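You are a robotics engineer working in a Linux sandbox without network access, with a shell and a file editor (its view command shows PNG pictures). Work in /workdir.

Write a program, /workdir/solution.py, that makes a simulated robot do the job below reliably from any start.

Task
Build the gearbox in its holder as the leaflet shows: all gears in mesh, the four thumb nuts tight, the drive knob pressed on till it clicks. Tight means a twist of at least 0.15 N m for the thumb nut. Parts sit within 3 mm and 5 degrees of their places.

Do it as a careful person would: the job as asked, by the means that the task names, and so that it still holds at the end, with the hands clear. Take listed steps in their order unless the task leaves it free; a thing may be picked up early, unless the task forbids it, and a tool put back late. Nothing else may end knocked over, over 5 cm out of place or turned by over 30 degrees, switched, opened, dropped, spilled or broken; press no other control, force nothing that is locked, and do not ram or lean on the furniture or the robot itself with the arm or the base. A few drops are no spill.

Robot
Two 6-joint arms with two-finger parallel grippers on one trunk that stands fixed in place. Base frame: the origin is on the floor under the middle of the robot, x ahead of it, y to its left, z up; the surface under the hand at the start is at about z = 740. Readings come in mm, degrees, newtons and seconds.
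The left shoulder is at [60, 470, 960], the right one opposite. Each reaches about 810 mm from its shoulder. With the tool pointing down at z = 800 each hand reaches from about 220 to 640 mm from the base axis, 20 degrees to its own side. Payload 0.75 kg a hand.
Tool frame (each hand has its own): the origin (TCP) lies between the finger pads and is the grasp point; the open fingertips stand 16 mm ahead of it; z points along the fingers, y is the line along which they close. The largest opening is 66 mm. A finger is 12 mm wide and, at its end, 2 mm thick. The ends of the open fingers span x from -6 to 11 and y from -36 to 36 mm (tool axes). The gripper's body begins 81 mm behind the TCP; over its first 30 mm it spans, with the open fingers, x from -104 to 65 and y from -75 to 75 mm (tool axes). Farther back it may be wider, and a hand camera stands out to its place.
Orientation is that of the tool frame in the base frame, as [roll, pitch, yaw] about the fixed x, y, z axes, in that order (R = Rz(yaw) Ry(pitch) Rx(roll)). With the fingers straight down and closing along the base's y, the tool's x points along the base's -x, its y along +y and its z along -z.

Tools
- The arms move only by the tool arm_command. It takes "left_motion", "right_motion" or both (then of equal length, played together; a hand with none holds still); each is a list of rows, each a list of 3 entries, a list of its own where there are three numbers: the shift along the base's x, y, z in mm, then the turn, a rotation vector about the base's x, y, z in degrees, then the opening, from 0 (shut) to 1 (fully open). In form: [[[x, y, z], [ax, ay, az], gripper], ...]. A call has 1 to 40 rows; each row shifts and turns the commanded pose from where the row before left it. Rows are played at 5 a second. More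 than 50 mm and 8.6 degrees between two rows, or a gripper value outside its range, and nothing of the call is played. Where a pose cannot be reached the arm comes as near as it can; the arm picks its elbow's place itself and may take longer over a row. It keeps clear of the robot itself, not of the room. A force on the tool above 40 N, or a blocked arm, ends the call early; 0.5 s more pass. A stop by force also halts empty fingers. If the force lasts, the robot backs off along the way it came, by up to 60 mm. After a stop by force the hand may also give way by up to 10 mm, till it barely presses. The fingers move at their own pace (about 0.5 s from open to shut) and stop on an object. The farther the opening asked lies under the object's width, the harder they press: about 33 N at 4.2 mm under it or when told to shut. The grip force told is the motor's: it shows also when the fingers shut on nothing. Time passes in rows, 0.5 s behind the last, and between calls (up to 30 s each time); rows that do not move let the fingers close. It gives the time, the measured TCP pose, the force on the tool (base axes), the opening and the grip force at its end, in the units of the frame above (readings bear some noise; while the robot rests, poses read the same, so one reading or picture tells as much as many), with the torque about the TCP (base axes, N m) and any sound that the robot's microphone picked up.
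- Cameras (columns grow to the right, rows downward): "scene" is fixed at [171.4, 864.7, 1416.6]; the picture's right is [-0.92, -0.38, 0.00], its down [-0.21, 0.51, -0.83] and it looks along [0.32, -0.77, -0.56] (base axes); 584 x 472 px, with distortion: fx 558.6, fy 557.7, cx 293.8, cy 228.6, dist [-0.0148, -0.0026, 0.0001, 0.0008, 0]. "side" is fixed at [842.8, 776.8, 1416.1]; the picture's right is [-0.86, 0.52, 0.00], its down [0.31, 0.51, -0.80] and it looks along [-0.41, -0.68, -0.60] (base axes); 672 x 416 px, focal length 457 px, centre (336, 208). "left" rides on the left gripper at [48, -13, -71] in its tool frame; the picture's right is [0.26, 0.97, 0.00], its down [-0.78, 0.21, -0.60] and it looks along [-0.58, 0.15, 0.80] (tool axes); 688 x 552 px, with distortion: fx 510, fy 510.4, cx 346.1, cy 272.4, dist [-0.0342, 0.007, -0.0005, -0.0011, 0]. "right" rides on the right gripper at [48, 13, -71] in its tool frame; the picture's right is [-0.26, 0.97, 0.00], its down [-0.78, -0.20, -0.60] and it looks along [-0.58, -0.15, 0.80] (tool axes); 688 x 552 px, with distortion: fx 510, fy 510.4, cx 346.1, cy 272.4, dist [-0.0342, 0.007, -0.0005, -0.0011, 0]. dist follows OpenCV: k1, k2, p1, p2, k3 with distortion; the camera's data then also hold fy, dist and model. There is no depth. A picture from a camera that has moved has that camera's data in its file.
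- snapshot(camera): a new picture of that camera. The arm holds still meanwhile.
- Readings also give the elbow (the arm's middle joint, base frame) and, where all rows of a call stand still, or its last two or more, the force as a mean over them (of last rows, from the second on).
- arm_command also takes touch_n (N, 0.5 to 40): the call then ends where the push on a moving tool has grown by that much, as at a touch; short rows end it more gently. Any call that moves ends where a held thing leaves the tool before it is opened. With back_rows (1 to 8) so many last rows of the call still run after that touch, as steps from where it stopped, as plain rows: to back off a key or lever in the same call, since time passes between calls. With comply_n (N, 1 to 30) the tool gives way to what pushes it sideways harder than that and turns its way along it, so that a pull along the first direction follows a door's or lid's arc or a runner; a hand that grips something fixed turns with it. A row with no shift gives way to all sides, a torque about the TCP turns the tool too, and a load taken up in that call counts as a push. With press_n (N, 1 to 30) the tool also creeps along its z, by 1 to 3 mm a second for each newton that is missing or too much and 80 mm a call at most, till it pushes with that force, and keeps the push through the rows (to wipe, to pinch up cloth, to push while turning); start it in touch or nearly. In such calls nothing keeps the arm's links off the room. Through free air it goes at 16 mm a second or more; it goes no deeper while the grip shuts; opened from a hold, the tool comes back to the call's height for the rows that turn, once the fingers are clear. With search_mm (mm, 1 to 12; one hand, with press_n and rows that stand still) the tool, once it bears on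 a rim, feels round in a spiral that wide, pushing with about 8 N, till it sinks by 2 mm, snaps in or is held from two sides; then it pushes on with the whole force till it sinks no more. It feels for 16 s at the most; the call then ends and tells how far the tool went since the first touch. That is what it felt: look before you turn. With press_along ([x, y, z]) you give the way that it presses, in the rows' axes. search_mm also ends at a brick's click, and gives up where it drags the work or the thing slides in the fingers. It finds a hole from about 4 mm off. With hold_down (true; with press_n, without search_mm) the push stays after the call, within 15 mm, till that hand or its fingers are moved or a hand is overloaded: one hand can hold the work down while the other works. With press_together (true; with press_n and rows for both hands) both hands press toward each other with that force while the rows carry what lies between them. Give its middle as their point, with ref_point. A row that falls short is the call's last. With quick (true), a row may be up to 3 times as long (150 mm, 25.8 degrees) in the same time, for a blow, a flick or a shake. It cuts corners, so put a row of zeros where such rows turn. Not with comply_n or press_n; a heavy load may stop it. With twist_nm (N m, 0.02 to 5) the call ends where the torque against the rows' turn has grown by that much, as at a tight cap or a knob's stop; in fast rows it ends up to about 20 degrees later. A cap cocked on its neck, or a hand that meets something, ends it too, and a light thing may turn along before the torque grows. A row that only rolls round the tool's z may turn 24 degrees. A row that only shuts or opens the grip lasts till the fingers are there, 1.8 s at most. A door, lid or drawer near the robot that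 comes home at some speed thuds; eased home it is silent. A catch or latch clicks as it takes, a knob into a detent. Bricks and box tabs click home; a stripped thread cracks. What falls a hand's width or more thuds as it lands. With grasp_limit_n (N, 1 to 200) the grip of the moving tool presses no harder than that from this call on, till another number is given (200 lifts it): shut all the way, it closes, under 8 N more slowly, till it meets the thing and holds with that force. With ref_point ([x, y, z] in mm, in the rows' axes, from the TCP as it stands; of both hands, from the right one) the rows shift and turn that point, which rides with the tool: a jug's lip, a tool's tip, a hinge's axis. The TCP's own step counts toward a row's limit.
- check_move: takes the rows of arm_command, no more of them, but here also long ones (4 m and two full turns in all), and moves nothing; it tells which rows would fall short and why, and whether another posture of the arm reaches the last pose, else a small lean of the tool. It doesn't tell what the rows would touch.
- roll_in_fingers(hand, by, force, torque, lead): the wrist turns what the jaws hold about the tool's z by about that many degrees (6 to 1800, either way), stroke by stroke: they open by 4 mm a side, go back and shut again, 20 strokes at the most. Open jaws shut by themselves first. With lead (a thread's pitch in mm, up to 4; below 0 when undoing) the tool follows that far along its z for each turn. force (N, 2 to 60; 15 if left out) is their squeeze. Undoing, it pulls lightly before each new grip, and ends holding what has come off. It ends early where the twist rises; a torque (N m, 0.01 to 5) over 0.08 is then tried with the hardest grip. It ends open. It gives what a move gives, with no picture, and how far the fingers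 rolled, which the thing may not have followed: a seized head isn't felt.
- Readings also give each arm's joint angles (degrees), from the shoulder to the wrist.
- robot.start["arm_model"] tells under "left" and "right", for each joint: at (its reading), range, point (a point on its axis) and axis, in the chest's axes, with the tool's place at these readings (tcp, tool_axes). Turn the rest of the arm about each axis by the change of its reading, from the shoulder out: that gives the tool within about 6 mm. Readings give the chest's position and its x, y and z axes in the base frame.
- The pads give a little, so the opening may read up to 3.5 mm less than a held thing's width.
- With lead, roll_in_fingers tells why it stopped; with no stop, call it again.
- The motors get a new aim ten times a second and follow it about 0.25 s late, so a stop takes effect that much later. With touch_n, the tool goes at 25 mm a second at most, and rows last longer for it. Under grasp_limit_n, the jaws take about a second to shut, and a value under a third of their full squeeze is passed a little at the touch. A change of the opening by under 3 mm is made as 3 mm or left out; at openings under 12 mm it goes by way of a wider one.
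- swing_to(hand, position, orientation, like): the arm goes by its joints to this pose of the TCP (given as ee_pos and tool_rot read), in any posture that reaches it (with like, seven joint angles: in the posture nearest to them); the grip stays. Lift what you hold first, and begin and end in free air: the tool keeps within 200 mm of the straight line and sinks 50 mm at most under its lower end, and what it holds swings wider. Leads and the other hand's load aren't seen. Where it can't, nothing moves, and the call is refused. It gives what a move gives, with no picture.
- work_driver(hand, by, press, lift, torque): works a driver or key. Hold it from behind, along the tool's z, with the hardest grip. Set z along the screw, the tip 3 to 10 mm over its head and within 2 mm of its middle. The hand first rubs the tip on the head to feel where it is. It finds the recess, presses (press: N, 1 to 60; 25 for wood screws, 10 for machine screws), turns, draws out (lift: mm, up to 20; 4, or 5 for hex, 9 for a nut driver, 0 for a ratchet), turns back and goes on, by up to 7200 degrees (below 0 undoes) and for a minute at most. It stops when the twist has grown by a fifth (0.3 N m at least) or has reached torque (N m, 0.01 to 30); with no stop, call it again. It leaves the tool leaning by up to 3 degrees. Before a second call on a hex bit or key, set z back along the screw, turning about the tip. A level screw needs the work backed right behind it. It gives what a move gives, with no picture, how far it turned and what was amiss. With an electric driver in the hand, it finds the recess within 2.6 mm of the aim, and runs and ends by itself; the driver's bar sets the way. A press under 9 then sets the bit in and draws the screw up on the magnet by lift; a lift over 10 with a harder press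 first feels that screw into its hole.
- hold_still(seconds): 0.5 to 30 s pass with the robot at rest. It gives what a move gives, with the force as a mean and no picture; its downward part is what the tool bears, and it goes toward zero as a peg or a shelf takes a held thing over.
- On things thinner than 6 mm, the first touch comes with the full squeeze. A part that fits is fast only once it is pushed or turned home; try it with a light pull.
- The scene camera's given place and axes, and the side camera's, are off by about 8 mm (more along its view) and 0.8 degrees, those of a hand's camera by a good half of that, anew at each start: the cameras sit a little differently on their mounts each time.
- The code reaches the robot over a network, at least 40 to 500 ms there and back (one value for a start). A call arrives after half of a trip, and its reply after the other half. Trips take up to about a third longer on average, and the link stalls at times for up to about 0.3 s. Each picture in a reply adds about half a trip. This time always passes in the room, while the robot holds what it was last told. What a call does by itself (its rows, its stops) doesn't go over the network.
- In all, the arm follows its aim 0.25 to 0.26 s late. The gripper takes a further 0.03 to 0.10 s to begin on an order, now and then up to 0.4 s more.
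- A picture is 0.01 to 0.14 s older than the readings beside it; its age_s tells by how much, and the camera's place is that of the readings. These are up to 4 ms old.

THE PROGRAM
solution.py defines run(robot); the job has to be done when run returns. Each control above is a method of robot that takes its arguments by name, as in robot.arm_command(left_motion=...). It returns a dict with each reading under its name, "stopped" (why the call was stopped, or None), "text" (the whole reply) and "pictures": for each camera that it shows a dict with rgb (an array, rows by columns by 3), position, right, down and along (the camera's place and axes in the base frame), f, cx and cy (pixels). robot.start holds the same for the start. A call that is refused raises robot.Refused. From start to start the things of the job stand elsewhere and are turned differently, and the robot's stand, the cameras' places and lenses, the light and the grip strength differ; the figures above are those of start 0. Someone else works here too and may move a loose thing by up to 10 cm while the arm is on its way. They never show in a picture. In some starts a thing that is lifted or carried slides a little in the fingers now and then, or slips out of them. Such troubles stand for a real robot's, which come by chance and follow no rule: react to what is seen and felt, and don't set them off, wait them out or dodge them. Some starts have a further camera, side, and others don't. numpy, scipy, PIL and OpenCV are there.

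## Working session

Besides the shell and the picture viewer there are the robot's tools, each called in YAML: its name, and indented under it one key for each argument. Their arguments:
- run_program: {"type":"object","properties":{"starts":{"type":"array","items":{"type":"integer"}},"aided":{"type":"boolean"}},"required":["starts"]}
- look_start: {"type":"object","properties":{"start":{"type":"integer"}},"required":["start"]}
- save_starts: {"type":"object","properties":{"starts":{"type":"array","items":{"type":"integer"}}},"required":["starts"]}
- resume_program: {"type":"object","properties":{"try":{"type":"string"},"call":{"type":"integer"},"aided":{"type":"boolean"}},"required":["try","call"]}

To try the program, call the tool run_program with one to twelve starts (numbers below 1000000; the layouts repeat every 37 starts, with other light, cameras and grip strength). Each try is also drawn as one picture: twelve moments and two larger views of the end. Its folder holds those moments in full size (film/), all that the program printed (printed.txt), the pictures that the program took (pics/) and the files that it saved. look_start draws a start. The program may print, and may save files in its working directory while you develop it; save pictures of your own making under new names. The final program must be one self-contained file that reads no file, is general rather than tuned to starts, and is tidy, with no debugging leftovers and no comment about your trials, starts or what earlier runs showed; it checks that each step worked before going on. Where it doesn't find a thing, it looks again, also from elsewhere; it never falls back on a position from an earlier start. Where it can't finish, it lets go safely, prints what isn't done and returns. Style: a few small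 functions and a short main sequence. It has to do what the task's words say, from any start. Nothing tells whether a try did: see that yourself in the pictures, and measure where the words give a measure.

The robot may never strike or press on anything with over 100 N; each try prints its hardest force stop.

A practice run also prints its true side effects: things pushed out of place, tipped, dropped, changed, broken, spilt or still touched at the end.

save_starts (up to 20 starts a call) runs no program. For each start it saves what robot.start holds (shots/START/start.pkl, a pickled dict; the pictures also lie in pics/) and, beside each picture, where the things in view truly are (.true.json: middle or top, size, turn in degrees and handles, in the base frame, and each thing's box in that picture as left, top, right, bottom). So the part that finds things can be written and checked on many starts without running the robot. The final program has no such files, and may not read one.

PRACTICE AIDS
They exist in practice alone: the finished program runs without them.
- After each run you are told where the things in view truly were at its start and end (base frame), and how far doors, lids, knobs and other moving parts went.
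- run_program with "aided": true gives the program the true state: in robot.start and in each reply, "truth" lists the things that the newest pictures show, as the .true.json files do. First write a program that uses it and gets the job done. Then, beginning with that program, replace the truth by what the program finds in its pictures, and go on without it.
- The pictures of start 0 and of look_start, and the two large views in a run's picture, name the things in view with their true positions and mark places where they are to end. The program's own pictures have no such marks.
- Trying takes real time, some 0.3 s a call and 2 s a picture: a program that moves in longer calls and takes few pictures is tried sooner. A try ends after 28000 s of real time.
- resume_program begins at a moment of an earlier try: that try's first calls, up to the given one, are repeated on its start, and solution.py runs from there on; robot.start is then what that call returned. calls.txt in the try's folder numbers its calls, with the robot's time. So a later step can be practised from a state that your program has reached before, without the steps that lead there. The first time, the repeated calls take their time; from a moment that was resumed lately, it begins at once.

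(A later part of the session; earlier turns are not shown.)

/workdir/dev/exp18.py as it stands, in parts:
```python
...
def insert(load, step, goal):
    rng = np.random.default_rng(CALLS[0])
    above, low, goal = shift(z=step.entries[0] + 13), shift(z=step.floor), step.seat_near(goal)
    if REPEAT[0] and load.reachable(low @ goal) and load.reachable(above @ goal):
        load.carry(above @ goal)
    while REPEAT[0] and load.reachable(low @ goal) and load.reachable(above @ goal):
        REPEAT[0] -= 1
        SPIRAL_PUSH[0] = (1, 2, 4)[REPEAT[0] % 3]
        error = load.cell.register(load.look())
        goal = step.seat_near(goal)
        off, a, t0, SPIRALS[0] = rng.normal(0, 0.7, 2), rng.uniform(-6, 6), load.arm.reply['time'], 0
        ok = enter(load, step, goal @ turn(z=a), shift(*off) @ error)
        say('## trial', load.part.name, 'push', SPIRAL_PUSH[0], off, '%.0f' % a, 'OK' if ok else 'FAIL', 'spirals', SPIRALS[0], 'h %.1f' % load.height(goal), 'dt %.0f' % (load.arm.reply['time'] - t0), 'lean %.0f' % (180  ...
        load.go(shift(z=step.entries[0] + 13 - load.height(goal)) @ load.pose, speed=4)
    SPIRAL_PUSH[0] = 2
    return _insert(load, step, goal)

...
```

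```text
   move [-0.09 -0.15  0.39 -0.12 -0.2  -0.24] [-1. -1. -0.  1.  1. -1.] [-0.82  1.2  -0.64] F -4.7
  [pic 134 call 661 t 1101]
  see thumb nut [ 0.29  0.11 -0.58 -0.04  0.07  0.07] share 0.90 seen 1.00
  casing [ 0.12 -0.68  0.5   0.12  0.09 -0.1 ] share 0.68 661
== thumb nut 3: call 661 t 1101 cpu 59 real 1986
   move [ 0.12 -0.21  0.59 -0.04 -0.35  0.27] [ 1. -1.  1. -0. -1. -0.] [-1.88 -0.88 -0.88] F -1.9
  [pic 135 call 663 t 1104]
  see thumb nut [ 0.08 -0.24 -0.16 -0.07  0.    0.01] share 0.84 seen 1.00
  grip left merit -9.0 lean 25 swing -36 [502.14 186.26 739.72]
   move [-0.03  0.   -0.03  0.12 -0.12 -0.1 ] [ 1.  1. -1. -1.  0.  1.] [ 0.3  -0.41  0.01] F 2.2
   move [ 0.13 -0.03  0.35 -0.55 -0.01  0.35] [-0.  1. -0. -1. -1.  1.] [1.62 0.36 0.24] F 2.3
   line [ 0.34 -1.26] [-0.29  0.06  0.02] h 6.1 F 2.3
   line [-0.08  0.11] [0.1  0.02 0.1 ] h 6.8 F -1.5
  at pick [-0.35 -0.01  0.44 -0.02 -0.22  0.31] F 2.2
   move [ 0.15  0.08  0.39 -0.55  0.19  0.53] [-0. -1. -0.  1.  1. -1.] [ 0.38  1.27 -0.61] F -5.1
  [pic 136 call 670 t 1116]
  in hand [ 0.07  0.05  0.55  1.45 -3.67 -0.02] share 0.89 0 width 20.6
   move [-0.23 -0.04 -0.01 -0.2   0.17  0.12] [ 0.  1.  1.  1. -1. -1.] [-1.09  0.2   0.58] F 2.7
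  [pic 137 call 673 t 1122]
  in hand [ 0.22  0.05 -0.3   0.2  -0.   -0.04] share 0.96 0 width 20.6
  casing [ 0.43 -0.68  0.03  0.    0.   -0.27] share 0.76 75
   move [ 0.12 -0.36  0.51  0.21 -0.09  0.21] [-0.  0.  1. -0. -1. -0.] [-0.12 -1.03  1.23] F 1.5
   line [-1.52  0.16] [ 0.33  0.03 -0.31] h 5.9 F 1.5
   line [1.27 0.23] [-0.12 -0.55 -0.5 ] h 5.3 F 0.0
   line [-1.98  0.53] [ 0.23 -0.11  0.31] h 6.8 F -1.0
   line [0.22 0.16] [-0.15 -0.5   0.15] h 6.3 F -1.9
   sink 5.3 [-0.33 -0.27  3.84  0.27 -0.05 -0.16] F 2.5 
   sink 4.5 [ 0.7   0.36 -0.45  0.62 -0.39 -0.1 ] F 1.5 
  turned 120 [ 0.07 -0.2   0.04 -0.36 -0.09 -0.08] z 90.9 w 20.3 31.3 [-12.3, 6.6, 1.3] [ 0.1  -0.34  0.06] felt 0.01 t 1132.4
   move [ 0.01  0.02 -0.11 -0.08  0.05 -0.07] [-1.  1. -1.  1.  1. -1.] [0.22 0.16 0.35] F -2.6
  [pic 138 call 684 t 1139]
  see thumb nut [-0.74  0.15  0.38 -0.14  0.05  3.81] share 0.93 seen 1.00
  casing [0.28 0.1  0.17 0.21 0.12 0.03] share 0.62 786
== thumb nut 4: call 684 t 1139 cpu 61 real 2039
   move [ 0.08  0.19 -0.12 -0.02 -0.05 -0.04] [ 1. -1.  1. -0.  1.  1.] [ 0.86 -0.31 -0.3 ] F 0.0

start 28: the program ran to its end; ended at 1047 s after 560 calls; force stops 0; side effects: none; picture: runs/023_start28/film.png
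truly, at the start (base frame, mm): output carrier middle [370.0, 255.0, 763.0], turned 148.0 degrees; middle carrier middle [488.0, 220.0, 764.0], turned -178.0 degrees; sun gear middle [507.0, 374.0, 766.0], turned 115.0 degrees; ring gear middle [330.0, 419.0, 755.0], turned -148.0 degrees; planet gear middle [333.0, -84.0, 750.0], turned 110.0 degrees; planet gear middle [513.0, -367.0, 750.0], turned 85.0 degrees; planet gear middle [439.0, -244.0, 750.0], turned 91.0 degrees; ring gear middle [624.0, 346.0, 755.0], turned 64.0 degrees; planet gear middle [374.0, 39.0, 750.0], turned 85.0 degrees; planet gear middle [389.0, -384.0, 750.0], turned 110.0 degrees; planet gear middle [284.0, -296.0, 750.0], turned -57.0 degrees; gearbox cover middle [541.0, -155.0, 753.0], turned -80.0 degrees; ball bearing middle [369.0, -262.0, 759.0], turned -63.0 degrees; thumb nut middle [580.0, 41.0, 747.0], turned -177.0 degrees; thumb nut middle [566.0, 131.0, 747.0], turned -82.0 degrees; thumb nut middle [349.0, -29.0, 747.0], turned -2.0 degrees
truly, at the end (base frame, mm): output carrier middle [370.0, 255.0, 763.0], turned 148.0 degrees; middle carrier middle [488.0, 220.0, 764.0], turned -178.0 degrees; sun gear middle [507.0, 374.0, 766.0], turned 115.0 degrees; ring gear middle [480.0, 51.0, 800.0], turned 90.0 degrees; planet gear middle [333.0, -84.0, 750.0], turned 110.0 degrees; planet gear middle [513.0, -367.0, 750.0], turned 85.0 degrees; planet gear middle [439.0, -244.0, 750.0], turned 91.0 degrees; ring gear middle [480.0, 51.0, 770.0], turned 0.0 degrees; planet gear middle [374.0, 39.0, 750.0], turned 85.0 degrees; planet gear middle [389.0, -384.0, 750.0], turned 110.0 degrees; planet gear middle [284.0, -296.0, 750.0], turned -57.0 degrees; gearbox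 cover middle [480.0, 50.0, 828.0], turned -90.0 degrees; ball bearing middle [369.0, -262.0, 759.0], turned -63.0 degrees; thumb nut middle [515.0, 15.0, 838.0], turned 144.0 degrees; thumb nut middle [444.0, 15.0, 843.0], turned -141.0 degrees; thumb nut middle [515.0, 85.0, 843.0], turned -63.0 degrees
 -0.02] h 6.5 F -1.2
   sink 5.5 [-0.32 -0.17  2.81  0.02 -0.02 -0.02] F 1.9 
   sink 3.6 [-0.15  0.2  -0.78  0.25 -0.16 -0.05] F 4.7 
  turned 130 [ 0.26 -0.07 -0.18 -0.17  0.04 -0.06] z 91.5 w 20.8 32.8 [-11.1, 7.4, 0.8] [ 0.02 -0.27  0.13] felt 0.08 t 992.4
   move [ 0.05 -1.19  0.51 -0.27 -0.33 -0.11] [-1.  0. -1.  1.  1. -1.] [-0.94  0.49 -3.3 ] F -2.1
  [pic 83 call 536 t 1000]
  see thumb nut [-0.87  0.05  0.49  0.02  0.01 -4.44] share 0.88 seen 1.00
  casing [-0.47 -0.98  0.15 -0.04 -0.02 -0.19] share 0.71 734
== thumb nut 3: call 536 t 1000 cpu 52 real 2040
   move [-0.04  0.07 -0.2   0.08  0.1   0.18] [ 1.  1.  1. -0. -1. -0.] [0.48 0.15 0.35] F 3.9
  [pic 84 call 538 t 1003]
  see thumb nut [ 0.75 -0.41  0.17 -0.   -0.01 -0.8 ] share 0.92 seen 1.00
  grip left merit -8.4 lean 25 swing -38 [561.2  125.94 739.99]
   move [-0.05 -0.03 -0.04  0.05  0.09  0.07] [ 1.  1.  1. -1. -1.  1.] [0.41 0.36 0.26] F 3.1
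   move [ 0.11 -0.1  -0.08 -0.35  0.1   0.46] [-0.  1. -0. -1. -1.  1.] [1.87 0.57 0.96] F 2.7
   line [-0.03 -1.38] [-0.18  0.05 -0.33] h 5.3 F 2.7
   line [-0.28  0.65] [-0.12  0.21  0.02] h 5.4 F -0.1
  at pick [ 0.46 -0.06  1.66 -0.26  0.17  0.08] F 3.1
   move [ 0.14  0.11  0.41 -0.23  0.21  0.25] [-0. -1. -0.  1.  1. -1.] [-1.42  1.81 -1.49] F -4.3
  [pic 85 call 546 t 1017]
  in hand [-0.65  0.13 -0.6   0.05  0.1  -0.06] share 0.90 0 width 20.5
   move [-0.25 -0.12  0.27  0.1  -0.26  0.17] [ 0.  1.  1.  1. -1. -1.] [-0.68  0.43  0.28] F 2.1
  [pic 86 call 549 t 1024]
  in hand [-0.06  0.01 -0.11  0.01 -0.15 -0.04] share 0.87 0 width 20.5
  casing [ 0.28 -0.65  0.41  0.01 -0.07 -0.22] share 0.70 415
   move [ 0.17  0.06 -0.28 -0.18  0.23  0.19] [-0. -0.  1.  0. -1. -0.] [0.19 0.31 0.64] F -2.3
   line [ 0.05 -0.29] [ 0.04  0.17 -0.02] h 6.3 F -2.3
   sink 5.3 [-0.02 -1.32  4.89 -0.59  0.3   0.17] F 3.0 
   sink 4.5 [ 0.93 -0.91  1.8  -0.53  0.14  0.19] F 2.5 
   sink 2.6 [ 0.33 -0.34 -0.18 -0.54  0.14  0.08] F 2.8 
  turned 140 [-0.56  0.1   1.16 -0.26  0.07 -0.14] z 90.4 w 20.5 32.7 [-9.3, 6.5, 1.5] [-0.17 -0.29  0.04] felt -0.02 t 1033.5
   move [ 0.04 -0.16 -0.06 -0.15 -0.07  0.01] [-1.  0. -1.  1.  1. -1.] [0.58 0.17 1.85] F -1.7
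  [pic 87 call 558 t 1041]
  see thumb nut [-0.56 -0.29 -0.44 -0.    0.1   0.2 ] share 0.91 seen 1.00
  casing [ 0.14 -0.25  0.27 -0.03 -0.02 -0.43] share 0.66 682
== thumb nut 4: call 558 t 1041 cpu 53 real 2097
   move [ 0.11  0.09 -0.   -0.06  0.25 -0.02] [ 1. -1.  1. -0.  1.  1.] [-0.75 -0.35 -0.44] F 0.0

start 31: the program ran to its end; ended at 1104 s after 564 calls; force stops 0; side effects: none; picture: runs/023_start31/film.png
truly, at the start (base frame, mm): output carrier middle [466.0, 256.0, 763.0], turned -97.0 degrees; middle carrier middle [557.0, 273.0, 764.0], turned -176.0 degrees; sun gear middle [660.0, 188.0, 766.0], turned 109.0 degrees; ring gear middle [447.0, 483.0, 755.0], turned 20.0 degrees; planet gear middle [636.0, -213.0, 750.0], turned -132.0 degrees; planet gear middle [363.0, 116.0, 750.0], turned -178.0 degrees; planet gear middle [654.0, 50.0, 750.0], turned 66.0 degrees; ring gear middle [574.0, 381.0, 755.0], turned -87.0 degrees; planet gear middle [366.0, 44.0, 750.0], turned -52.0 degrees; planet gear middle [456.0, -67.0, 750.0], turned -38.0 degrees; planet gear middle [323.0, -89.0, 750.0], turned -99.0 degrees; gearbox cover middle [565.0, -48.0, 753.0], turned -177.0 degrees; ball bearing middle [502.0, -215.0, 759.0], turned -84.0 degrees; thumb nut middle [479.0, 351.0, 747.0], turned 137.0 degrees; thumb nut middle [417.0, 57.0, 747.0], turned 33.0 degrees; thumb nut middle [363.0, 270.0, 747.0], turned -18.0 degrees
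truly, at the end (base frame, mm): output carrier middle [466.0, 256.0, 763.0], turned -97.0 degrees; middle carrier middle [557.0, 273.0, 764.0], turned -176.0 degrees; sun gear middle [660.0, 188.0, 766.0], turned 109.0 degrees; ring gear middle [530.0, 100.0, 800.0], turned 0.0 degrees; planet gear middle [636.0, -213.0, 750.0], turned -132.0 degrees; planet gear middle [363.0, 116.0, 750.0], turned -178.0 degrees; planet gear middle [692.0, 59.0, 750.0], turned -19.0 degrees; ring gear middle [530.0, 100.0, 770.0], turned -91.0 degrees; planet gear middle [366.0, 44.0, 750.0], turned -52.0 degrees; planet gear middle [456.0, -67.0, 750.0], turned -38.0 degrees; planet gear middle [323.0, -89.0, 750.0], turned -99.0 degrees; gearbox cover middle [530.0, 100.0, 828.0], turned 180.0 degrees; ball bearing middle [502.0, -215.0, 759.0], turned -84.0 degrees; thumb nut middle [494.0, 65.0, 838.0], turned 131.0 degrees; thumb nut middle [565.0, 65.0, 844.0], turned -44.0 degrees; thumb nut middle [495.0, 136.0, 843.0], turned -148.0 degrees
.09 -0.27 -0.21  0.31 -0.12] [-1. -1.  1.  0. -1. -1.] [ 0.21 -0.75  0.58] F 0.8
  [pic 81 call 536 t 1051]
  see thumb nut [-0.11 -0.8   0.55 -0.13  0.09 -3.41] share 0.90 seen 1.00
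  casing [ 0.18 -0.22  0.39  0.24  0.05 -0.41] share 0.72 829
== thumb nut 3: call 536 t 1051 cpu 53 real 2066
   move [-0.02 -0.27  0.2   0.14  0.07  0.17] [-1.  1.  1. -0. -1. -0.] [-0.83  0.13  1.37] F 2.7
  [pic 82 call 538 t 1056]
  see thumb nut [-0.01 -1.17 -0.5   0.   -0.01  0.37] share 0.91 seen 1.00
  grip left merit -10.3 lean 30 swing 40 [417.5   59.65 739.39]
   move [-0.07  0.41 -0.48  0.1   0.28 -0.23] [-1.  1. -1.  1.  1. -1.] [-0.05  0.84 -1.58] F 2.6
   move [ 0.17 -0.01  0.43  0.41 -0.48 -0.34] [-0.  1. -0.  1. -1. -1.] [-1.63 -0.47 -0.84] F 3.5
   line [-0.51 -0.48] [-0.2  -0.1  -0.23] h 8.5 F 3.5
  at pick [-2.69 -1.15 -1.36  0.07 -0.13 -0.49] F 2.1
   move [ 0.18 -0.13  0.47  0.19 -0.36 -0.18] [-0. -1. -0. -1.  1.  1.] [1.97 1.76 1.09] F -4.8
  [pic 83 call 544 t 1068]
  in hand [ 0.93 -0.11  0.83 -0.29 -0.42  0.21] share 0.83 7 width 20.4
   move [ 0.03  0.09 -0.15 -0.13  0.07 -0.07] [ 1.  1.  1.  0. -1. -1.] [ 0.07  0.06 -0.31] F 3.7
  [pic 84 call 547 t 1073]
  in hand [-0.1   0.01 -0.    0.15  0.42 -0.02] share 0.87 0 width 20.4
  casing [ 0.24 -0.6  -0.3  -0.01  0.01 -0.41] share 0.70 100
   move [-0.18 -0.21  0.02  0.03  0.24  0.01] [ 0.  0.  1.  0. -1. -0.] [ 0.77 -0.51  1.77] F 1.5
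   line [-0.91  0.29] [0.18 0.12 0.07] h 5.0 F 1.5
   line [ 0.45 -0.86] [-0.46 -0.17 -0.  ] h 7.3 F -0.6
   line [-0.91  0.73] [-0.07 -0.24 -0.57] h 10.4 F -0.3
   line [ 0.9  -1.68] [-0.3  -0.6  -1.35] h 11.4 F -2.5
   line [-1.13  1.96] [ 0.15 -0.39 -1.11] h 12.5 F -2.2
   line [ 0.9  -0.05] [-0.33 -0.36 -2.  ] h 7.4 F 1.4
   line [-1.16 -0.51] [-0.13  0.05 -1.87] h 9.1 F -1.3
   line [0.73 0.76] [-0.33 -0.36 -2.62] h 9.5 F -0.9
   sink 8.5 [ 0.22 -0.43  2.68  0.18  0.05  2.74] F 1.7 
   sink 3.5 [-0.55  0.1  -0.31  0.3   0.39  2.82] F 1.4 
  turned 80 [ 0.51  0.02 -0.03 -0.16  0.11 -0.24] z 93.4 w 20.4 32.7 [-12.6, 7.8, 1.5] [ 0.02 -0.27  0.1 ] felt 0.03 t 1090.8
   move [-0.07  0.08  0.06 -0.08  0.04 -0.06] [-1.  1. -1.  1.  1. -1.] [-0.43  0.93 -1.1 ] F -2.4
  [pic 85 call 562 t 1097]
  see thumb nut [-0.24 -0.82  0.16 -0.04  0.09 -4.06] share 0.93 seen 1.00
  casing [ 0.04 -0.29 -0.09  0.11  0.05 -0.44] share 0.65 580
== thumb nut 4: call 562 t 1097 cpu 56 real 2131
   move [-0.4  -0.02  0.52  0.3  -0.74 -0.56] [ 1. -1.  1. -0.  1.  1.] [ 0.24  0.88 -2.6 ] F 1.2

start 36: the program ran to its end; ended at 1278 s after 667 calls; force stops 0; side effects: none; picture: runs/023_start36/film.png
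truly, at the start (base frame, mm): output carrier middle [352.0, 346.0, 763.0], turned -119.0 degrees; middle carrier middle [472.0, 308.0, 764.0], turned -80.0 degrees; sun gear middle [448.0, 166.0, 766.0], turned 78.0 degrees; ring gear middle [498.0, 471.0, 755.0], turned 73.0 degrees; planet gear middle [332.0, 181.0, 750.0], turned -167.0 degrees; planet gear middle [641.0, -45.0, 750.0], turned -112.0 degrees; planet gear middle [315.0, 91.0, 750.0], turned 28.0 degrees; ring gear middle [602.0, 324.0, 755.0], turned 61.0 degrees; planet gear middle [512.0, -372.0, 750.0], turned 151.0 degrees; planet gear middle [642.0, 38.0, 750.0], turned 137.0 degrees; planet gear middle [393.0, -89.0, 750.0], turned -125.0 degrees; gearbox cover middle [629.0, -198.0, 753.0], turned -159.0 degrees; ball bearing middle [496.0, -260.0, 759.0], turned -59.0 degrees; thumb nut middle [431.0, -216.0, 747.0], turned -103.0 degrees; thumb nut middle [555.0, -104.0, 747.0], turned 152.0 degrees; thumb nut middle [473.0, -180.0, 747.0], turned -73.0 degrees
truly, at the end (base frame, mm): output carrier middle [352.0, 346.0, 763.0], turned -119.0 degrees; middle carrier middle [472.0, 308.0, 764.0], turned -80.0 degrees; sun gear middle [448.0, 166.0, 766.0], turned 78.0 degrees; ring gear middle [530.0, 50.0, 800.0], turned 90.0 degrees; planet gear middle [332.0, 181.0, 750.0], turned -167.0 degrees; planet gear middle [641.0, -45.0, 750.0], turned -112.0 degrees; planet gear middle [315.0, 91.0, 750.0], turned 28.0 degrees; ring gear middle [530.0, 50.0, 770.0], turned 90.0 degrees; planet gear middle [512.0, -372.0, 750.0], turned 151.0 degrees; planet gear middle [642.0, 38.0, 750.0], turned 137.0 degrees; planet gear middle [393.0, -89.0, 750.0], turned -125.0 degrees; gearbox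 cover middle [530.0, 50.0, 828.0], turned 180.0 degrees; ball bearing middle [496.0, -260.0, 759.0], turned -59.0 degrees; thumb nut middle [494.0, 14.0, 844.0], turned -111.0 degrees; thumb nut middle [565.0, 14.0, 838.0], turned 148.0 degrees; thumb nut middle [565.0, 85.0, 844.0], turned -84.0 degrees
  0.3   0.49] F 2.4 
   sink 4.5 [-0.02 -0.85 -0.41  0.19  0.08  0.46] F 1.7 
  turned 80 [-0.59 -0.49  0.3  -0.42  0.05  0.  ] z 91.4 w 20.7 33.0 [-13.8, 7.8, 1.0] [-0.04 -0.32  0.1 ] felt 0.04 t 1216.3
   move [-0.03  0.03 -0.68 -0.    0.61 -0.06] [-1.  0. -1.  1.  1. -1.] [0.23 0.32 3.23] F -2.5
  [pic 85 call 642 t 1223]
  see thumb nut [-0.79  0.63  0.31  0.23  0.04 -2.66] share 0.86 seen 1.00
  casing [-0.51 -0.58 -0.09 -0.01 -0.13 -0.15] share 0.69 707
== thumb nut 3: call 642 t 1223 cpu 71 real 2503
   move [ 0.01  0.07  0.04  0.06 -0.02 -0.06] [ 1. -1.  1. -0.  1.  1.] [-0.05 -0.24 -0.57] F 1.0
   move [ 0.14  0.09 -0.24  0.05  0.15 -0.03] [ 1.  1. -1. -0. -1.  1.] [ 0.85 -1.12  0.32] F 1.3
  [pic 86 call 646 t 1236]
  see thumb nut [ 0.24 -0.1  -0.38 -0.   -0.   -0.01] share 0.89 seen 1.00
  grip right merit -10.3 lean 35 swing -34 [ 431.32 -220.02  739.49]
   move [ 0.15 -0.18  0.21 -0.47  0.15  0.92] [ 1.  1. -0. -1.  1.  1.] [-0.   -0.09  1.17] F 3.7
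   move [ 0.04 -0.01  0.1  -0.28  0.26  0.6 ] [ 0.  1. -0. -1. -0.  1.] [0.06 0.81 0.14] F 4.0
   line [-0.76 -0.6 ] [-0.01 -0.14 -0.34] h 7.0 F 4.0
  at pick [-0.88  1.3  -0.41 -0.33  0.   -0.39] F 1.8
   move [-0.17  0.07  0.23 -0.66 -0.45  0.95] [ 0. -1.  0.  1.  1. -1.] [-1.56 -0.53 -0.5 ] F -4.3
  [pic 87 call 652 t 1247]
  in hand [ 1.35  0.1   0.97 -0.01 -0.11 -1.71] share 0.94 0 width 20.5
   move [ 0.29  0.03 -0.48 -0.16  0.11 -0.03] [-0.  1.  1.  0. -1. -1.] [2.62 0.31 1.  ] F 2.4
  [pic 88 call 655 t 1254]
  in hand [-0.17  0.02 -0.13  0.18 -0.05  0.3 ] share 0.94 0 width 20.5
  casing [-0.62 -0.18  0.4  -0.01 -0.06 -0.06] share 0.73 302
   line [3.75 0.84] [ 0.55 -1.31 -0.08] h 10.6 F 2.4
   line [-1.77 -0.8 ] [-0.06  0.13 -0.18] h 12.8 F 0.3
   line [-0.4  -1.01] [-0.04  0.16 -0.85] h 6.1 F 0.9
   line [0.18 0.37] [-0.04 -0.32 -0.68] h 6.1 F -0.7
   sink 5.1 [ 0.43  0.24  1.28  0.39 -0.13  0.8 ] F 1.0 
   sink 2.5 [ 0.06 -0.12 -0.14  0.49 -0.03  0.97] F 2.5 
  turned 100 [ 0.62 -0.03 -0.09 -0.16  0.1   0.03] z 92.9 w 20.5 33.2 [-7.1, -11.9, -0.2] [0.22 0.07 0.08] felt 0.00 t 1264.8
   move [ 0.18  0.33 -0.42  0.    0.42 -0.04] [-1.  1. -1.  1.  1. -1.] [-0.28 -1.78 -1.07] F -3.3
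  [pic 89 call 665 t 1272]
  see thumb nut [-0.43 -0.81 -0.26 -0.01  0.04 -2.62] share 0.88 seen 1.00
  casing [ 0.18  0.52  0.3   0.08 -0.16 -0.1 ] share 0.76 879
== thumb nut 4: call 665 t 1272 cpu 76 real 2569
   move [-0.   -0.02 -0.04 -0.01  0.35  0.24] [-1. -1.  1.  0.  1. -1.] [-1.04  0.06  0.3 ] F 1.7

start 18: the program ran to its end; ended at 997 s after 569 calls; force stops 0; side effects: none; picture: runs/023_start18/film.png
truly, at the start (base frame, mm): output carrier middle [433.0, 404.0, 763.0], turned -61.0 degrees; middle carrier middle [416.0, 277.0, 764.0], turned 27.0 degrees; sun gear middle [583.0, 234.0, 766.0], turned 169.0 degrees; ring gear middle [309.0, 402.0, 755.0], turned -177.0 degrees; planet gear middle [511.0, -255.0, 750.0], turned -9.0 degrees; planet gear middle [276.0, -345.0, 750.0], turned 123.0 degrees; planet gear middle [256.0, -278.0, 750.0], turned -120.0 degrees; ring gear middle [546.0, 377.0, 755.0], turned -67.0 degrees; planet gear middle [315.0, 147.0, 750.0], turned -13.0 degrees; planet gear middle [606.0, -31.0, 750.0], turned 95.0 degrees; planet gear middle [300.0, 66.0, 750.0], turned -175.0 degrees; gearbox cover middle [562.0, -162.0, 753.0], turned -27.0 degrees; ball bearing middle [371.0, -362.0, 759.0], turned -95.0 degrees; thumb nut middle [387.0, 178.0, 747.0], turned -33.0 degrees; thumb nut middle [278.0, -51.0, 747.0], turned 148.0 degrees; thumb nut middle [606.0, 35.0, 747.0], turned 29.0 degrees
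truly, at the end (base frame, mm): output carrier middle [433.0, 404.0, 763.0], turned -61.0 degrees; middle carrier middle [416.0, 277.0, 764.0], turned 27.0 degrees; sun gear middle [583.0, 234.0, 766.0], turned 169.0 degrees; ring gear middle [480.0, 50.0, 800.0], turned 90.0 degrees; planet gear middle [511.0, -255.0, 750.0], turned -9.0 degrees; planet gear middle [276.0, -345.0, 750.0], turned 123.0 degrees; planet gear middle [256.0, -278.0, 750.0], turned -120.0 degrees; ring gear middle [480.0, 50.0, 770.0], turned -180.0 degrees; planet gear middle [315.0, 147.0, 750.0], turned -13.0 degrees; planet gear middle [606.0, -31.0, 750.0], turned 95.0 degrees; planet gear middle [300.0, 66.0, 750.0], turned -175.0 degrees; gearbox cover middle [480.0, 50.0, 828.0], turned 0.0 degrees; ball bearing middle [371.0, -362.0, 759.0], turned -95.0 degrees; thumb nut middle [445.0, 86.0, 838.0], turned 31.0 degrees; thumb nut middle [445.0, 15.0, 844.0], turned 118.0 degrees; thumb nut middle [515.0, 15.0, 838.0], turned 28.0 degrees
-0.13] F 2.9
   move [ 0.12  0.26 -0.27  0.13 -0.16 -0.13] [-0. -1. -0. -0.  1.  0.] [ 1.75  0.5  -0.73] F -6.0
  [pic 83 call 537 t 936]
  in hand [ 0.54  0.3  -0.5   0.23 -0.37 -0.23] share 0.89 0 width 20.6
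   move [-0.06 -0.27 -0.08 -0.03  0.17  0.17] [ 1.  1.  1. -0. -1.  1.] [0.68 0.68 2.93] F 1.5
   sink 6.0 [ 0.5   1.69  5.96  0.33 -0.19  0.35] F 1.8 g
   sink 6.0 [ 1.66  2.11  3.55  0.44 -0.44 -0.04] F 2.2 g
   sink 4.0 [ 0.79  1.33  0.26  0.24 -0.2  -0.04] F 1.9 g
   move [-0.03 -0.09 -0.19  0.03  0.32  0.13] [-1. -1.  1. -0.  1. -0.] [-0.37  0.06  1.43] F 0.5
   move [ 0.07 -0.02 -0.25 -0.06  0.24  0.11] [-1.  1. -1. -1.  1. -1.] [ 0.6  -0.38  1.31] F 0.0
  [pic 84 call 548 t 960]
  see thumb nut [-1.19 -0.06 -0.08 -0.01 -0.01 -0.26] share 0.93 seen 1.00
  grip left merit -8.0 lean 20 swing 1 [320.19   1.06 739.92]
   move [-0.17 -0.25  0.36  0.56 -0.24 -0.8 ] [ 1.  1.  1. -0. -1.  1.] [-0.55  0.51  0.96] F 2.6
   move [-0.01 -0.01 -0.08 -0.22 -0.15  0.07] [-0.  1.  0.  0. -1. -1.] [1.19 0.5  0.24] F 3.0
   line [ 0.85 -0.45] [-0.21  0.04  0.07] h 6.4 F 3.0
  at pick [-0.48  0.53 -0.87 -0.12 -0.13  0.07] F 2.5
   move [-0.19 -0.11  0.04  0.49  0.36 -0.59] [ 0. -1. -0. -0.  1.  0.] [-0.88 -0.69  0.75] F -4.2
  [pic 85 call 554 t 969]
  in hand [ 0.49 -0.13 -0.65  0.13 -0.34  0.05] share 0.93 0 width 20.6
   move [ 0.14 -0.09  0.02  0.09 -0.25 -0.07] [-0.  1.  1.  1. -1. -1.] [0.82 0.78 0.8 ] F 2.1
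  [pic 86 call 557 t 975]
  in hand [ 0.05  0.   -0.05  0.06  0.05  0.02] share 0.95 0 width 20.6
  casing [-0.26 -0.09  0.16  0.03  0.   -0.39] share 0.76 78
   move [ 0.1  -0.14  0.6  -0.29 -0.44  0.14] [-0. -0.  1.  0. -1. -0.] [-2.48  0.27 -1.28] F -1.2
   line [-0.46 -1.8 ] [-0.28  0.12 -0.26] h 9.1 F -1.2
   line [1.28 0.67] [-0.27 -0.11 -0.85] h 7.5 F -1.2
   line [-0.41 -0.18] [ 0.03  0.2  -0.79] h 8.3 F -1.1
   sink 7.3 [-0.51 -0.79  3.66 -0.37  0.15  0.78] F 0.6 
   sink 4.5 [ 0.22 -0.27 -0.27 -0.07 -0.15  0.82] F 0.6 
  turned 120 [ 0.08 -0.42  0.21 -0.21  0.06 -0.33] z 92.9 w 20.6 33.1 [-12.8, 7.3, 0.6] [-0.07 -0.32  0.07] felt 0.02 t 984.5
   move [-0.03 -1.02  0.17 -0.12  0.07 -0.14] [-1.  0. -1.  1.  1. -1.] [-1.04  0.65 -2.66] F -3.1
  [pic 87 call 567 t 991]
  see thumb nut [-0.75  0.27  0.54 -0.03 -0.02  2.91] share 0.90 seen 1.00
  casing [ 0.17  0.12  0.15  0.13 -0.1  -0.07] share 0.72 730
== thumb nut 4: call 567 t 991 cpu 47 real 1821
   move [ 0.02  0.28 -0.25 -0.21 -0.25 -0.16] [ 1. -1.  1.  0.  1.  1.] [ 2.24  0.62 -0.05] F 0.4
```

```bash
cd /workdir; for s in 1 5 6 2 7 14; do echo "--- $s"; grep -E '^(==|##|Not done|[a-z ]+: |missing|Trying)|stuck|heard' runs/023_start$s/printed.txt | sed -E 's/ cpu.*//; s/## trial //; s/ gear//; s/ carrier//' | cut -c1-110; done
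```

```text
--- 1
== variant 1
== survey: call 91 t 136
== output 1: call 115 t 189
== ring 1: call 151 t 242
== planet 1: call 174 t 278
== planet 2: call 202 t 321
planet push 4 [-0.28 -0.99] -0 OK spirals 1 h 0.5 dt 15 lean 25
planet push 2 [0.22 0.79] -4 FAIL spirals 6 h 11.1 dt 42 lean 24
planet push 1 [ 1.21 -0.13] -3 FAIL spirals 5 h 13.3 dt 34 lean 27
planet: it lies badly in the fingers
== setback 1: call 255 t 444
planet push 4 [-0.19 -1.55] -1 OK spirals 0 h 2.0 dt 13 lean 8
planet push 2 [ 0.59 -0.53] 1 OK spirals 1 h 2.0 dt 12 lean 8
planet push 1 [0.19 0.35] -0 OK spirals 0 h 0.9 dt 13 lean 8
== planet 3: call 331 t 569
sun push 4 [-0.45 -0.24] 5 OK spirals 1 h 1.1 dt 15 lean 7
sun push 2 [ 0.38 -0.92] 1 OK spirals 1 h 1.7 dt 14 lean 8
sun push 1 [0.82 0.13] -1 FAIL spirals 2 h 8.1 dt 19 lean 7
sun push 4 [ 0.21 -0.17] -2 OK spirals 1 h 1.5 dt 12 lean 8
sun push 2 [-0.75  0.3 ] -1 OK spirals 1 h 1.3 dt 13 lean 9
sun push 1 [-1.    0.65] -3 OK spirals 0 h 1.3 dt 6 lean 9
sun push 4 [0.76 0.25] 3 OK spirals 2 h 1.3 dt 17 lean 8
sun push 2 [ 1.02 -0.33] -1 OK spirals 2 h 3.0 dt 14 lean 5
sun push 1 [-0.09 -0.86] -1 OK spirals 1 h 1.0 dt 13 lean 9
sun push 4 [-0.24 -1.07] -1 OK spirals 0 h 2.3 dt 8 lean 10
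sun push 2 [-0.64  0.93] 1 OK spirals 0 h 1.4 dt 7 lean 9
sun push 1 [-0.48 -1.4 ] 6 FAIL spirals 2 h 6.7 dt 14 lean 8
== sun 1: call 466 t 795
  !! 490 ['heard: snap'] ['heard', 'pictures']
== drive knob 1: call 492 t 830
--- 5
== variant 5
== survey: call 91 t 174
== output 1: call 115 t 234
== ring 1: call 156 t 309
== planet 1: call 182 t 362
  stuck at 17.5
== planet 2: call 225 t 450
planet push 4 [0.99 0.91] -5 OK spirals 2 h 1.1 dt 24 lean 24
planet push 2 [ 0.98 -0.26] 3 FAIL spirals 4 h 11.1 dt 32 lean 25
planet push 1 [-0.14 -0.01] -3 OK spirals 1 h 0.7 dt 14 lean 20
planet push 4 [-0.91  0.05] 4 OK spirals 1 h 1.0 dt 16 lean 20
planet push 2 [0.66 0.84] -1 OK spirals 1 h 2.8 dt 21 lean 20
planet push 1 [0.31 0.87] 5 OK spirals 2 h 2.2 dt 25 lean 20
== planet 3: call 321 t 655
sun push 4 [ 0.63 -0.14] -4 OK spirals 10 h 2.9 dt 79 lean 15
sun push 2 [ 1.24 -1.  ] 3 OK spirals 2 h 1.9 dt 23 lean 12
sun push 1 [ 0.27 -0.79] -3 FAIL spirals 2 h 8.2 dt 20 lean 12
sun push 4 [-0.79  0.  ] 0 OK spirals 1 h 0.8 dt 12 lean 14
sun push 2 [-1.02  0.74] -2 OK spirals 0 h 0.8 dt 20 lean 14
sun push 1 [ 0.72 -0.19] -5 OK spirals 2 h 0.8 dt 27 lean 14
sun push 4 [ 0.52 -1.05] 3 FAIL spirals 5 h -0.1 dt 43 lean 13
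sun push 2 [ 0.06 -1.24] 1 OK spirals 2 h 0.7 dt 23 lean 11
sun push 1 [1.55 0.35] 2 OK spirals 4 h 0.5 dt 34 lean 11
sun push 4 [1.04 0.59] 3 FAIL spirals 13 h 8.0 dt 102 lean 12
sun push 2 [-0.55  1.12] 0 OK spirals 2 h 0.7 dt 18 lean 2
sun: it lies badly in the fingers
== setback 1: call 487 t 1109
sun push 1 [ 0.08 -0.03] 4 FAIL spirals 9 h 10.2 dt 67 lean 16
== sun 1: call 539 t 1240
  !! 564 ['heard: snap'] ['heard', 'pictures']
== drive knob 1: call 566 t 1292
--- 6
== variant 6
== survey: call 91 t 148
== output 1: call 117 t 209
== ring 1: call 151 t 271
== planet 1: call 178 t 319
== planet 2: call 207 t 372
planet push 4 [-0.77 -0.45] 3 OK spirals 0 h 2.2 dt 16 lean 30
planet push 2 [0.09 1.08] 5 OK spirals 1 h 1.8 dt 22 lean 30
planet push 1 [-0.26  0.61] 5 OK spirals 1 h 1.3 dt 20 lean 32
planet push 4 [-0.03 -0.59] 3 OK spirals 0 h 1.4 dt 9 lean 34
planet push 2 [-1.04  1.2 ] -6 OK spirals 1 h 2.2 dt 18 lean 34
planet push 1 [-0.89  0.23] 2 OK spirals 1 h 2.5 dt 14 lean 34
== planet 3: call 307 t 537
sun push 4 [ 0.98 -1.26] -3 FAIL spirals 4 h 10.9 dt 28 lean 25
sun push 2 [ 0.44 -1.01] -2 FAIL spirals 2 h 6.1 dt 18 lean 21
sun push 1 [-0.32  0.32] 3 OK spirals 1 h 1.2 dt 12 lean 22
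sun push 4 [-0.39 -0.68] 5 OK spirals 1 h 0.6 dt 16 lean 23
sun push 2 [ 0.71 -0.36] -6 FAIL spirals 4 h 11.0 dt 29 lean 23
sun push 1 [-0.01 -0.28] -4 OK spirals 2 h 0.6 dt 20 lean 21
sun: it lies badly in the fingers
== setback 1: call 379 t 701
sun push 4 [-0.45  0.18] 5 FAIL spirals 1 h 4.4 dt 12 lean 24
sun push 2 [ 0.33 -0.57] 3 FAIL spirals 2 h 2.7 dt 17 lean 24
sun push 1 [-0.42  0.8 ] -2 OK spirals 1 h 0.4 dt 11 lean 25
sun push 4 [1.24 0.43] -3 OK spirals 2 h 0.8 dt 18 lean 24
sun push 2 [-0.44 -0.03] 5 FAIL spirals 1 h 2.0 dt 12 lean 22
sun push 1 [-1.07  0.23] 3 OK spirals 1 h 1.2 dt 10 lean 21
== sun 1: call 463 t 857
  !! 487 ['heard: snap'] ['heard', 'pictures']
== drive knob 1: call 489 t 901
--- 2
== variant 2
== survey: call 91 t 152
== output 1: call 127 t 242
== ring 1: call 158 t 295
== planet 1: call 187 t 343
== planet 2: call 209 t 384
planet push 4 [ 0.81 -0.61] 4 FAIL spirals 6 h 14.7 dt 44 lean 15
planet push 2 [0.06 0.16] -3 FAIL spirals 8 h 16.8 dt 62 lean 22
planet push 1 [ 0.54 -1.1 ] 3 OK spirals 1 h 0.8 dt 14 lean 23
planet push 4 [-0.56  0.71] -0 OK spirals 0 h 2.6 dt 12 lean 23
planet push 2 [-0.58 -0.08] 2 OK spirals 1 h 2.6 dt 19 lean 23
planet push 1 [0.11 0.3 ] 3 OK spirals 0 h 0.8 dt 15 lean 23
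== planet 3: call 318 t 608
middle push 4 [ 0.86 -0.16] 4 OK spirals 3 h 2.4 dt 24 lean 1
middle push 2 [-0.47 -0.46] 2 OK spirals 2 h 1.5 dt 25 lean 9
middle: the left arm does not get there
== setback 1: call 358 t 684
Trying again: the left arm stopped in row 11 (left hand): the force on the tool passed its limit at 50 N (the 
middle push 4 [-0.79  0.59] 0 OK spirals 4 h -0.0 dt 29 lean 1
middle push 2 [-1.39  0.27] 5 OK spirals 0 h 0.3 dt 11 lean 19
middle push 1 [1.1  1.47] -2 FAIL spirals 1 h 8.2 dt 16 lean 18
middle push 4 [0.66 1.18] 5 FAIL spirals 0 h 3.7 dt 8 lean 26
middle push 2 [ 0.29 -0.26] -1 FAIL spirals 0 h 4.9 dt 9 lean 26
middle push 1 [-0.17  0.35] 3 FAIL spirals 0 h 5.2 dt 8 lean 26
middle push 4 [-0.79  2.11] 3 OK spirals 1 h 2.0 dt 12 lean 26
middle: the left arm does not get there
== setback 2: call 442 t 830
middle: it is not where it was
== setback 3: call 450 t 845
Not done: no middle can be found.
--- 7
== variant 7
== survey: call 93 t 197
== output 1: call 117 t 252
== ring 1: call 156 t 326
== planet 1: call 180 t 377
== planet 2: call 204 t 428
planet push 4 [1.26 0.21] -5 FAIL spirals 0 h 13.6 dt 11 lean 7
planet push 2 [-0.19 -0.43] 4 OK spirals 0 h 1.2 dt 15 lean 7
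planet push 1 [ 0.3 -0.1] -1 OK spirals 0 h 1.2 dt 14 lean 7
planet push 4 [0.32 0.45] -3 OK spirals 0 h 1.0 dt 11 lean 7
planet push 2 [0.36 0.44] 1 OK spirals 0 h 1.9 dt 16 lean 7
planet push 1 [1.   1.67] -2 OK spirals 1 h 2.2 dt 18 lean 8
== planet 3: call 289 t 584
middle push 4 [0.49 0.11] -6 OK spirals 1 h 0.1 dt 20 lean 8
middle push 2 [-1.14 -0.08] 0 OK spirals 0 h 2.1 dt 16 lean 8
middle push 1 [-0.57 -0.64] 6 OK spirals 2 h -0.2 dt 26 lean 8
middle push 4 [0.07 0.75] -5 OK spirals 1 h -0.2 dt 14 lean 7
middle push 2 [ 0.69 -0.45] 4 OK spirals 2 h -0.2 dt 18 lean 8
middle push 1 [-0.44  1.27] -4 OK spirals 1 h 1.3 dt 15 lean 7
middle push 4 [0.7  0.36] 3 OK spirals 1 h -0.1 dt 21 lean 7
middle push 2 [-0.29  0.44] 3 OK spirals 0 h 0.1 dt 16 lean 7
middle push 1 [-1.2  -0.05] -5 OK spirals 1 h 1.2 dt 14 lean 7
middle push 4 [-0.41 -0.16] -2 OK spirals 1 h -0.3 dt 14 lean 7
middle push 2 [-1.17 -0.01] 4 OK spirals 1 h 0.1 dt 19 lean 7
middle push 1 [-0.2   0.13] -1 OK spirals 0 h 1.4 dt 12 lean 7
== middle 1: call 435 t 870
--- 14
== variant 14
== survey: call 91 t 166
== output 1: call 115 t 228
== ring 1: call 153 t 295
== planet 1: call 179 t 345
== planet 2: call 201 t 386
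planet push 4 [-0.22 -0.25] 2 OK spirals 1 h 0.7 dt 21 lean 20
planet push 2 [-0.1  -0.07] 3 OK spirals 1 h 0.8 dt 24 lean 21
planet push 1 [-0.05 -0.88] -5 OK spirals 2 h 0.7 dt 24 lean 21
planet push 4 [-0.6  -1.17] 5 OK spirals 1 h 0.5 dt 21 lean 22
planet push 2 [0.84 0.51] 5 FAIL spirals 4 h 11.2 dt 32 lean 23
planet push 1 [-0.8   0.38] -5 FAIL spirals 5 h 18.2 dt 36 lean 18
== planet 3: call 310 t 647
middle push 4 [0.35 0.2 ] 5 OK spirals 5 h 1.4 dt 39 lean 8
middle push 2 [0.79 0.95] 1 OK spirals 0 h 0.5 dt 8 lean 2
middle push 1 [ 0.6  -1.35] 3 OK spirals 1 h -0.3 dt 12 lean 2
middle push 4 [0.56 0.59] 2 OK spirals 6 h 2.3 dt 46 lean 1
middle: it cannot be made out in the fingers
== setback 1: call 368 t 784
middle push 1 [ 0.22 -0.16] 4 OK spirals 2 h -0.4 dt 21 lean 15
middle push 4 [ 0.55 -0.15] -6 OK spirals 0 h 1.3 dt 7 lean 14
middle push 2 [-0.08  0.48] -4 OK spirals 0 h 1.4 dt 14 lean 14
middle push 1 [0.8 0.6] -2 OK spirals 1 h -0.2 dt 12 lean 14
middle push 4 [ 0.07 -0.14] 2 OK spirals 0 h 1.9 dt 14 lean 14
middle push 2 [-0.07  1.43] -1 OK spirals 1 h 0.4 dt 19 lean 14
middle push 1 [ 0.14 -1.29] 1 OK spirals 1 h -0.5 dt 13 lean 14
== middle 1: call 460 t 952
```

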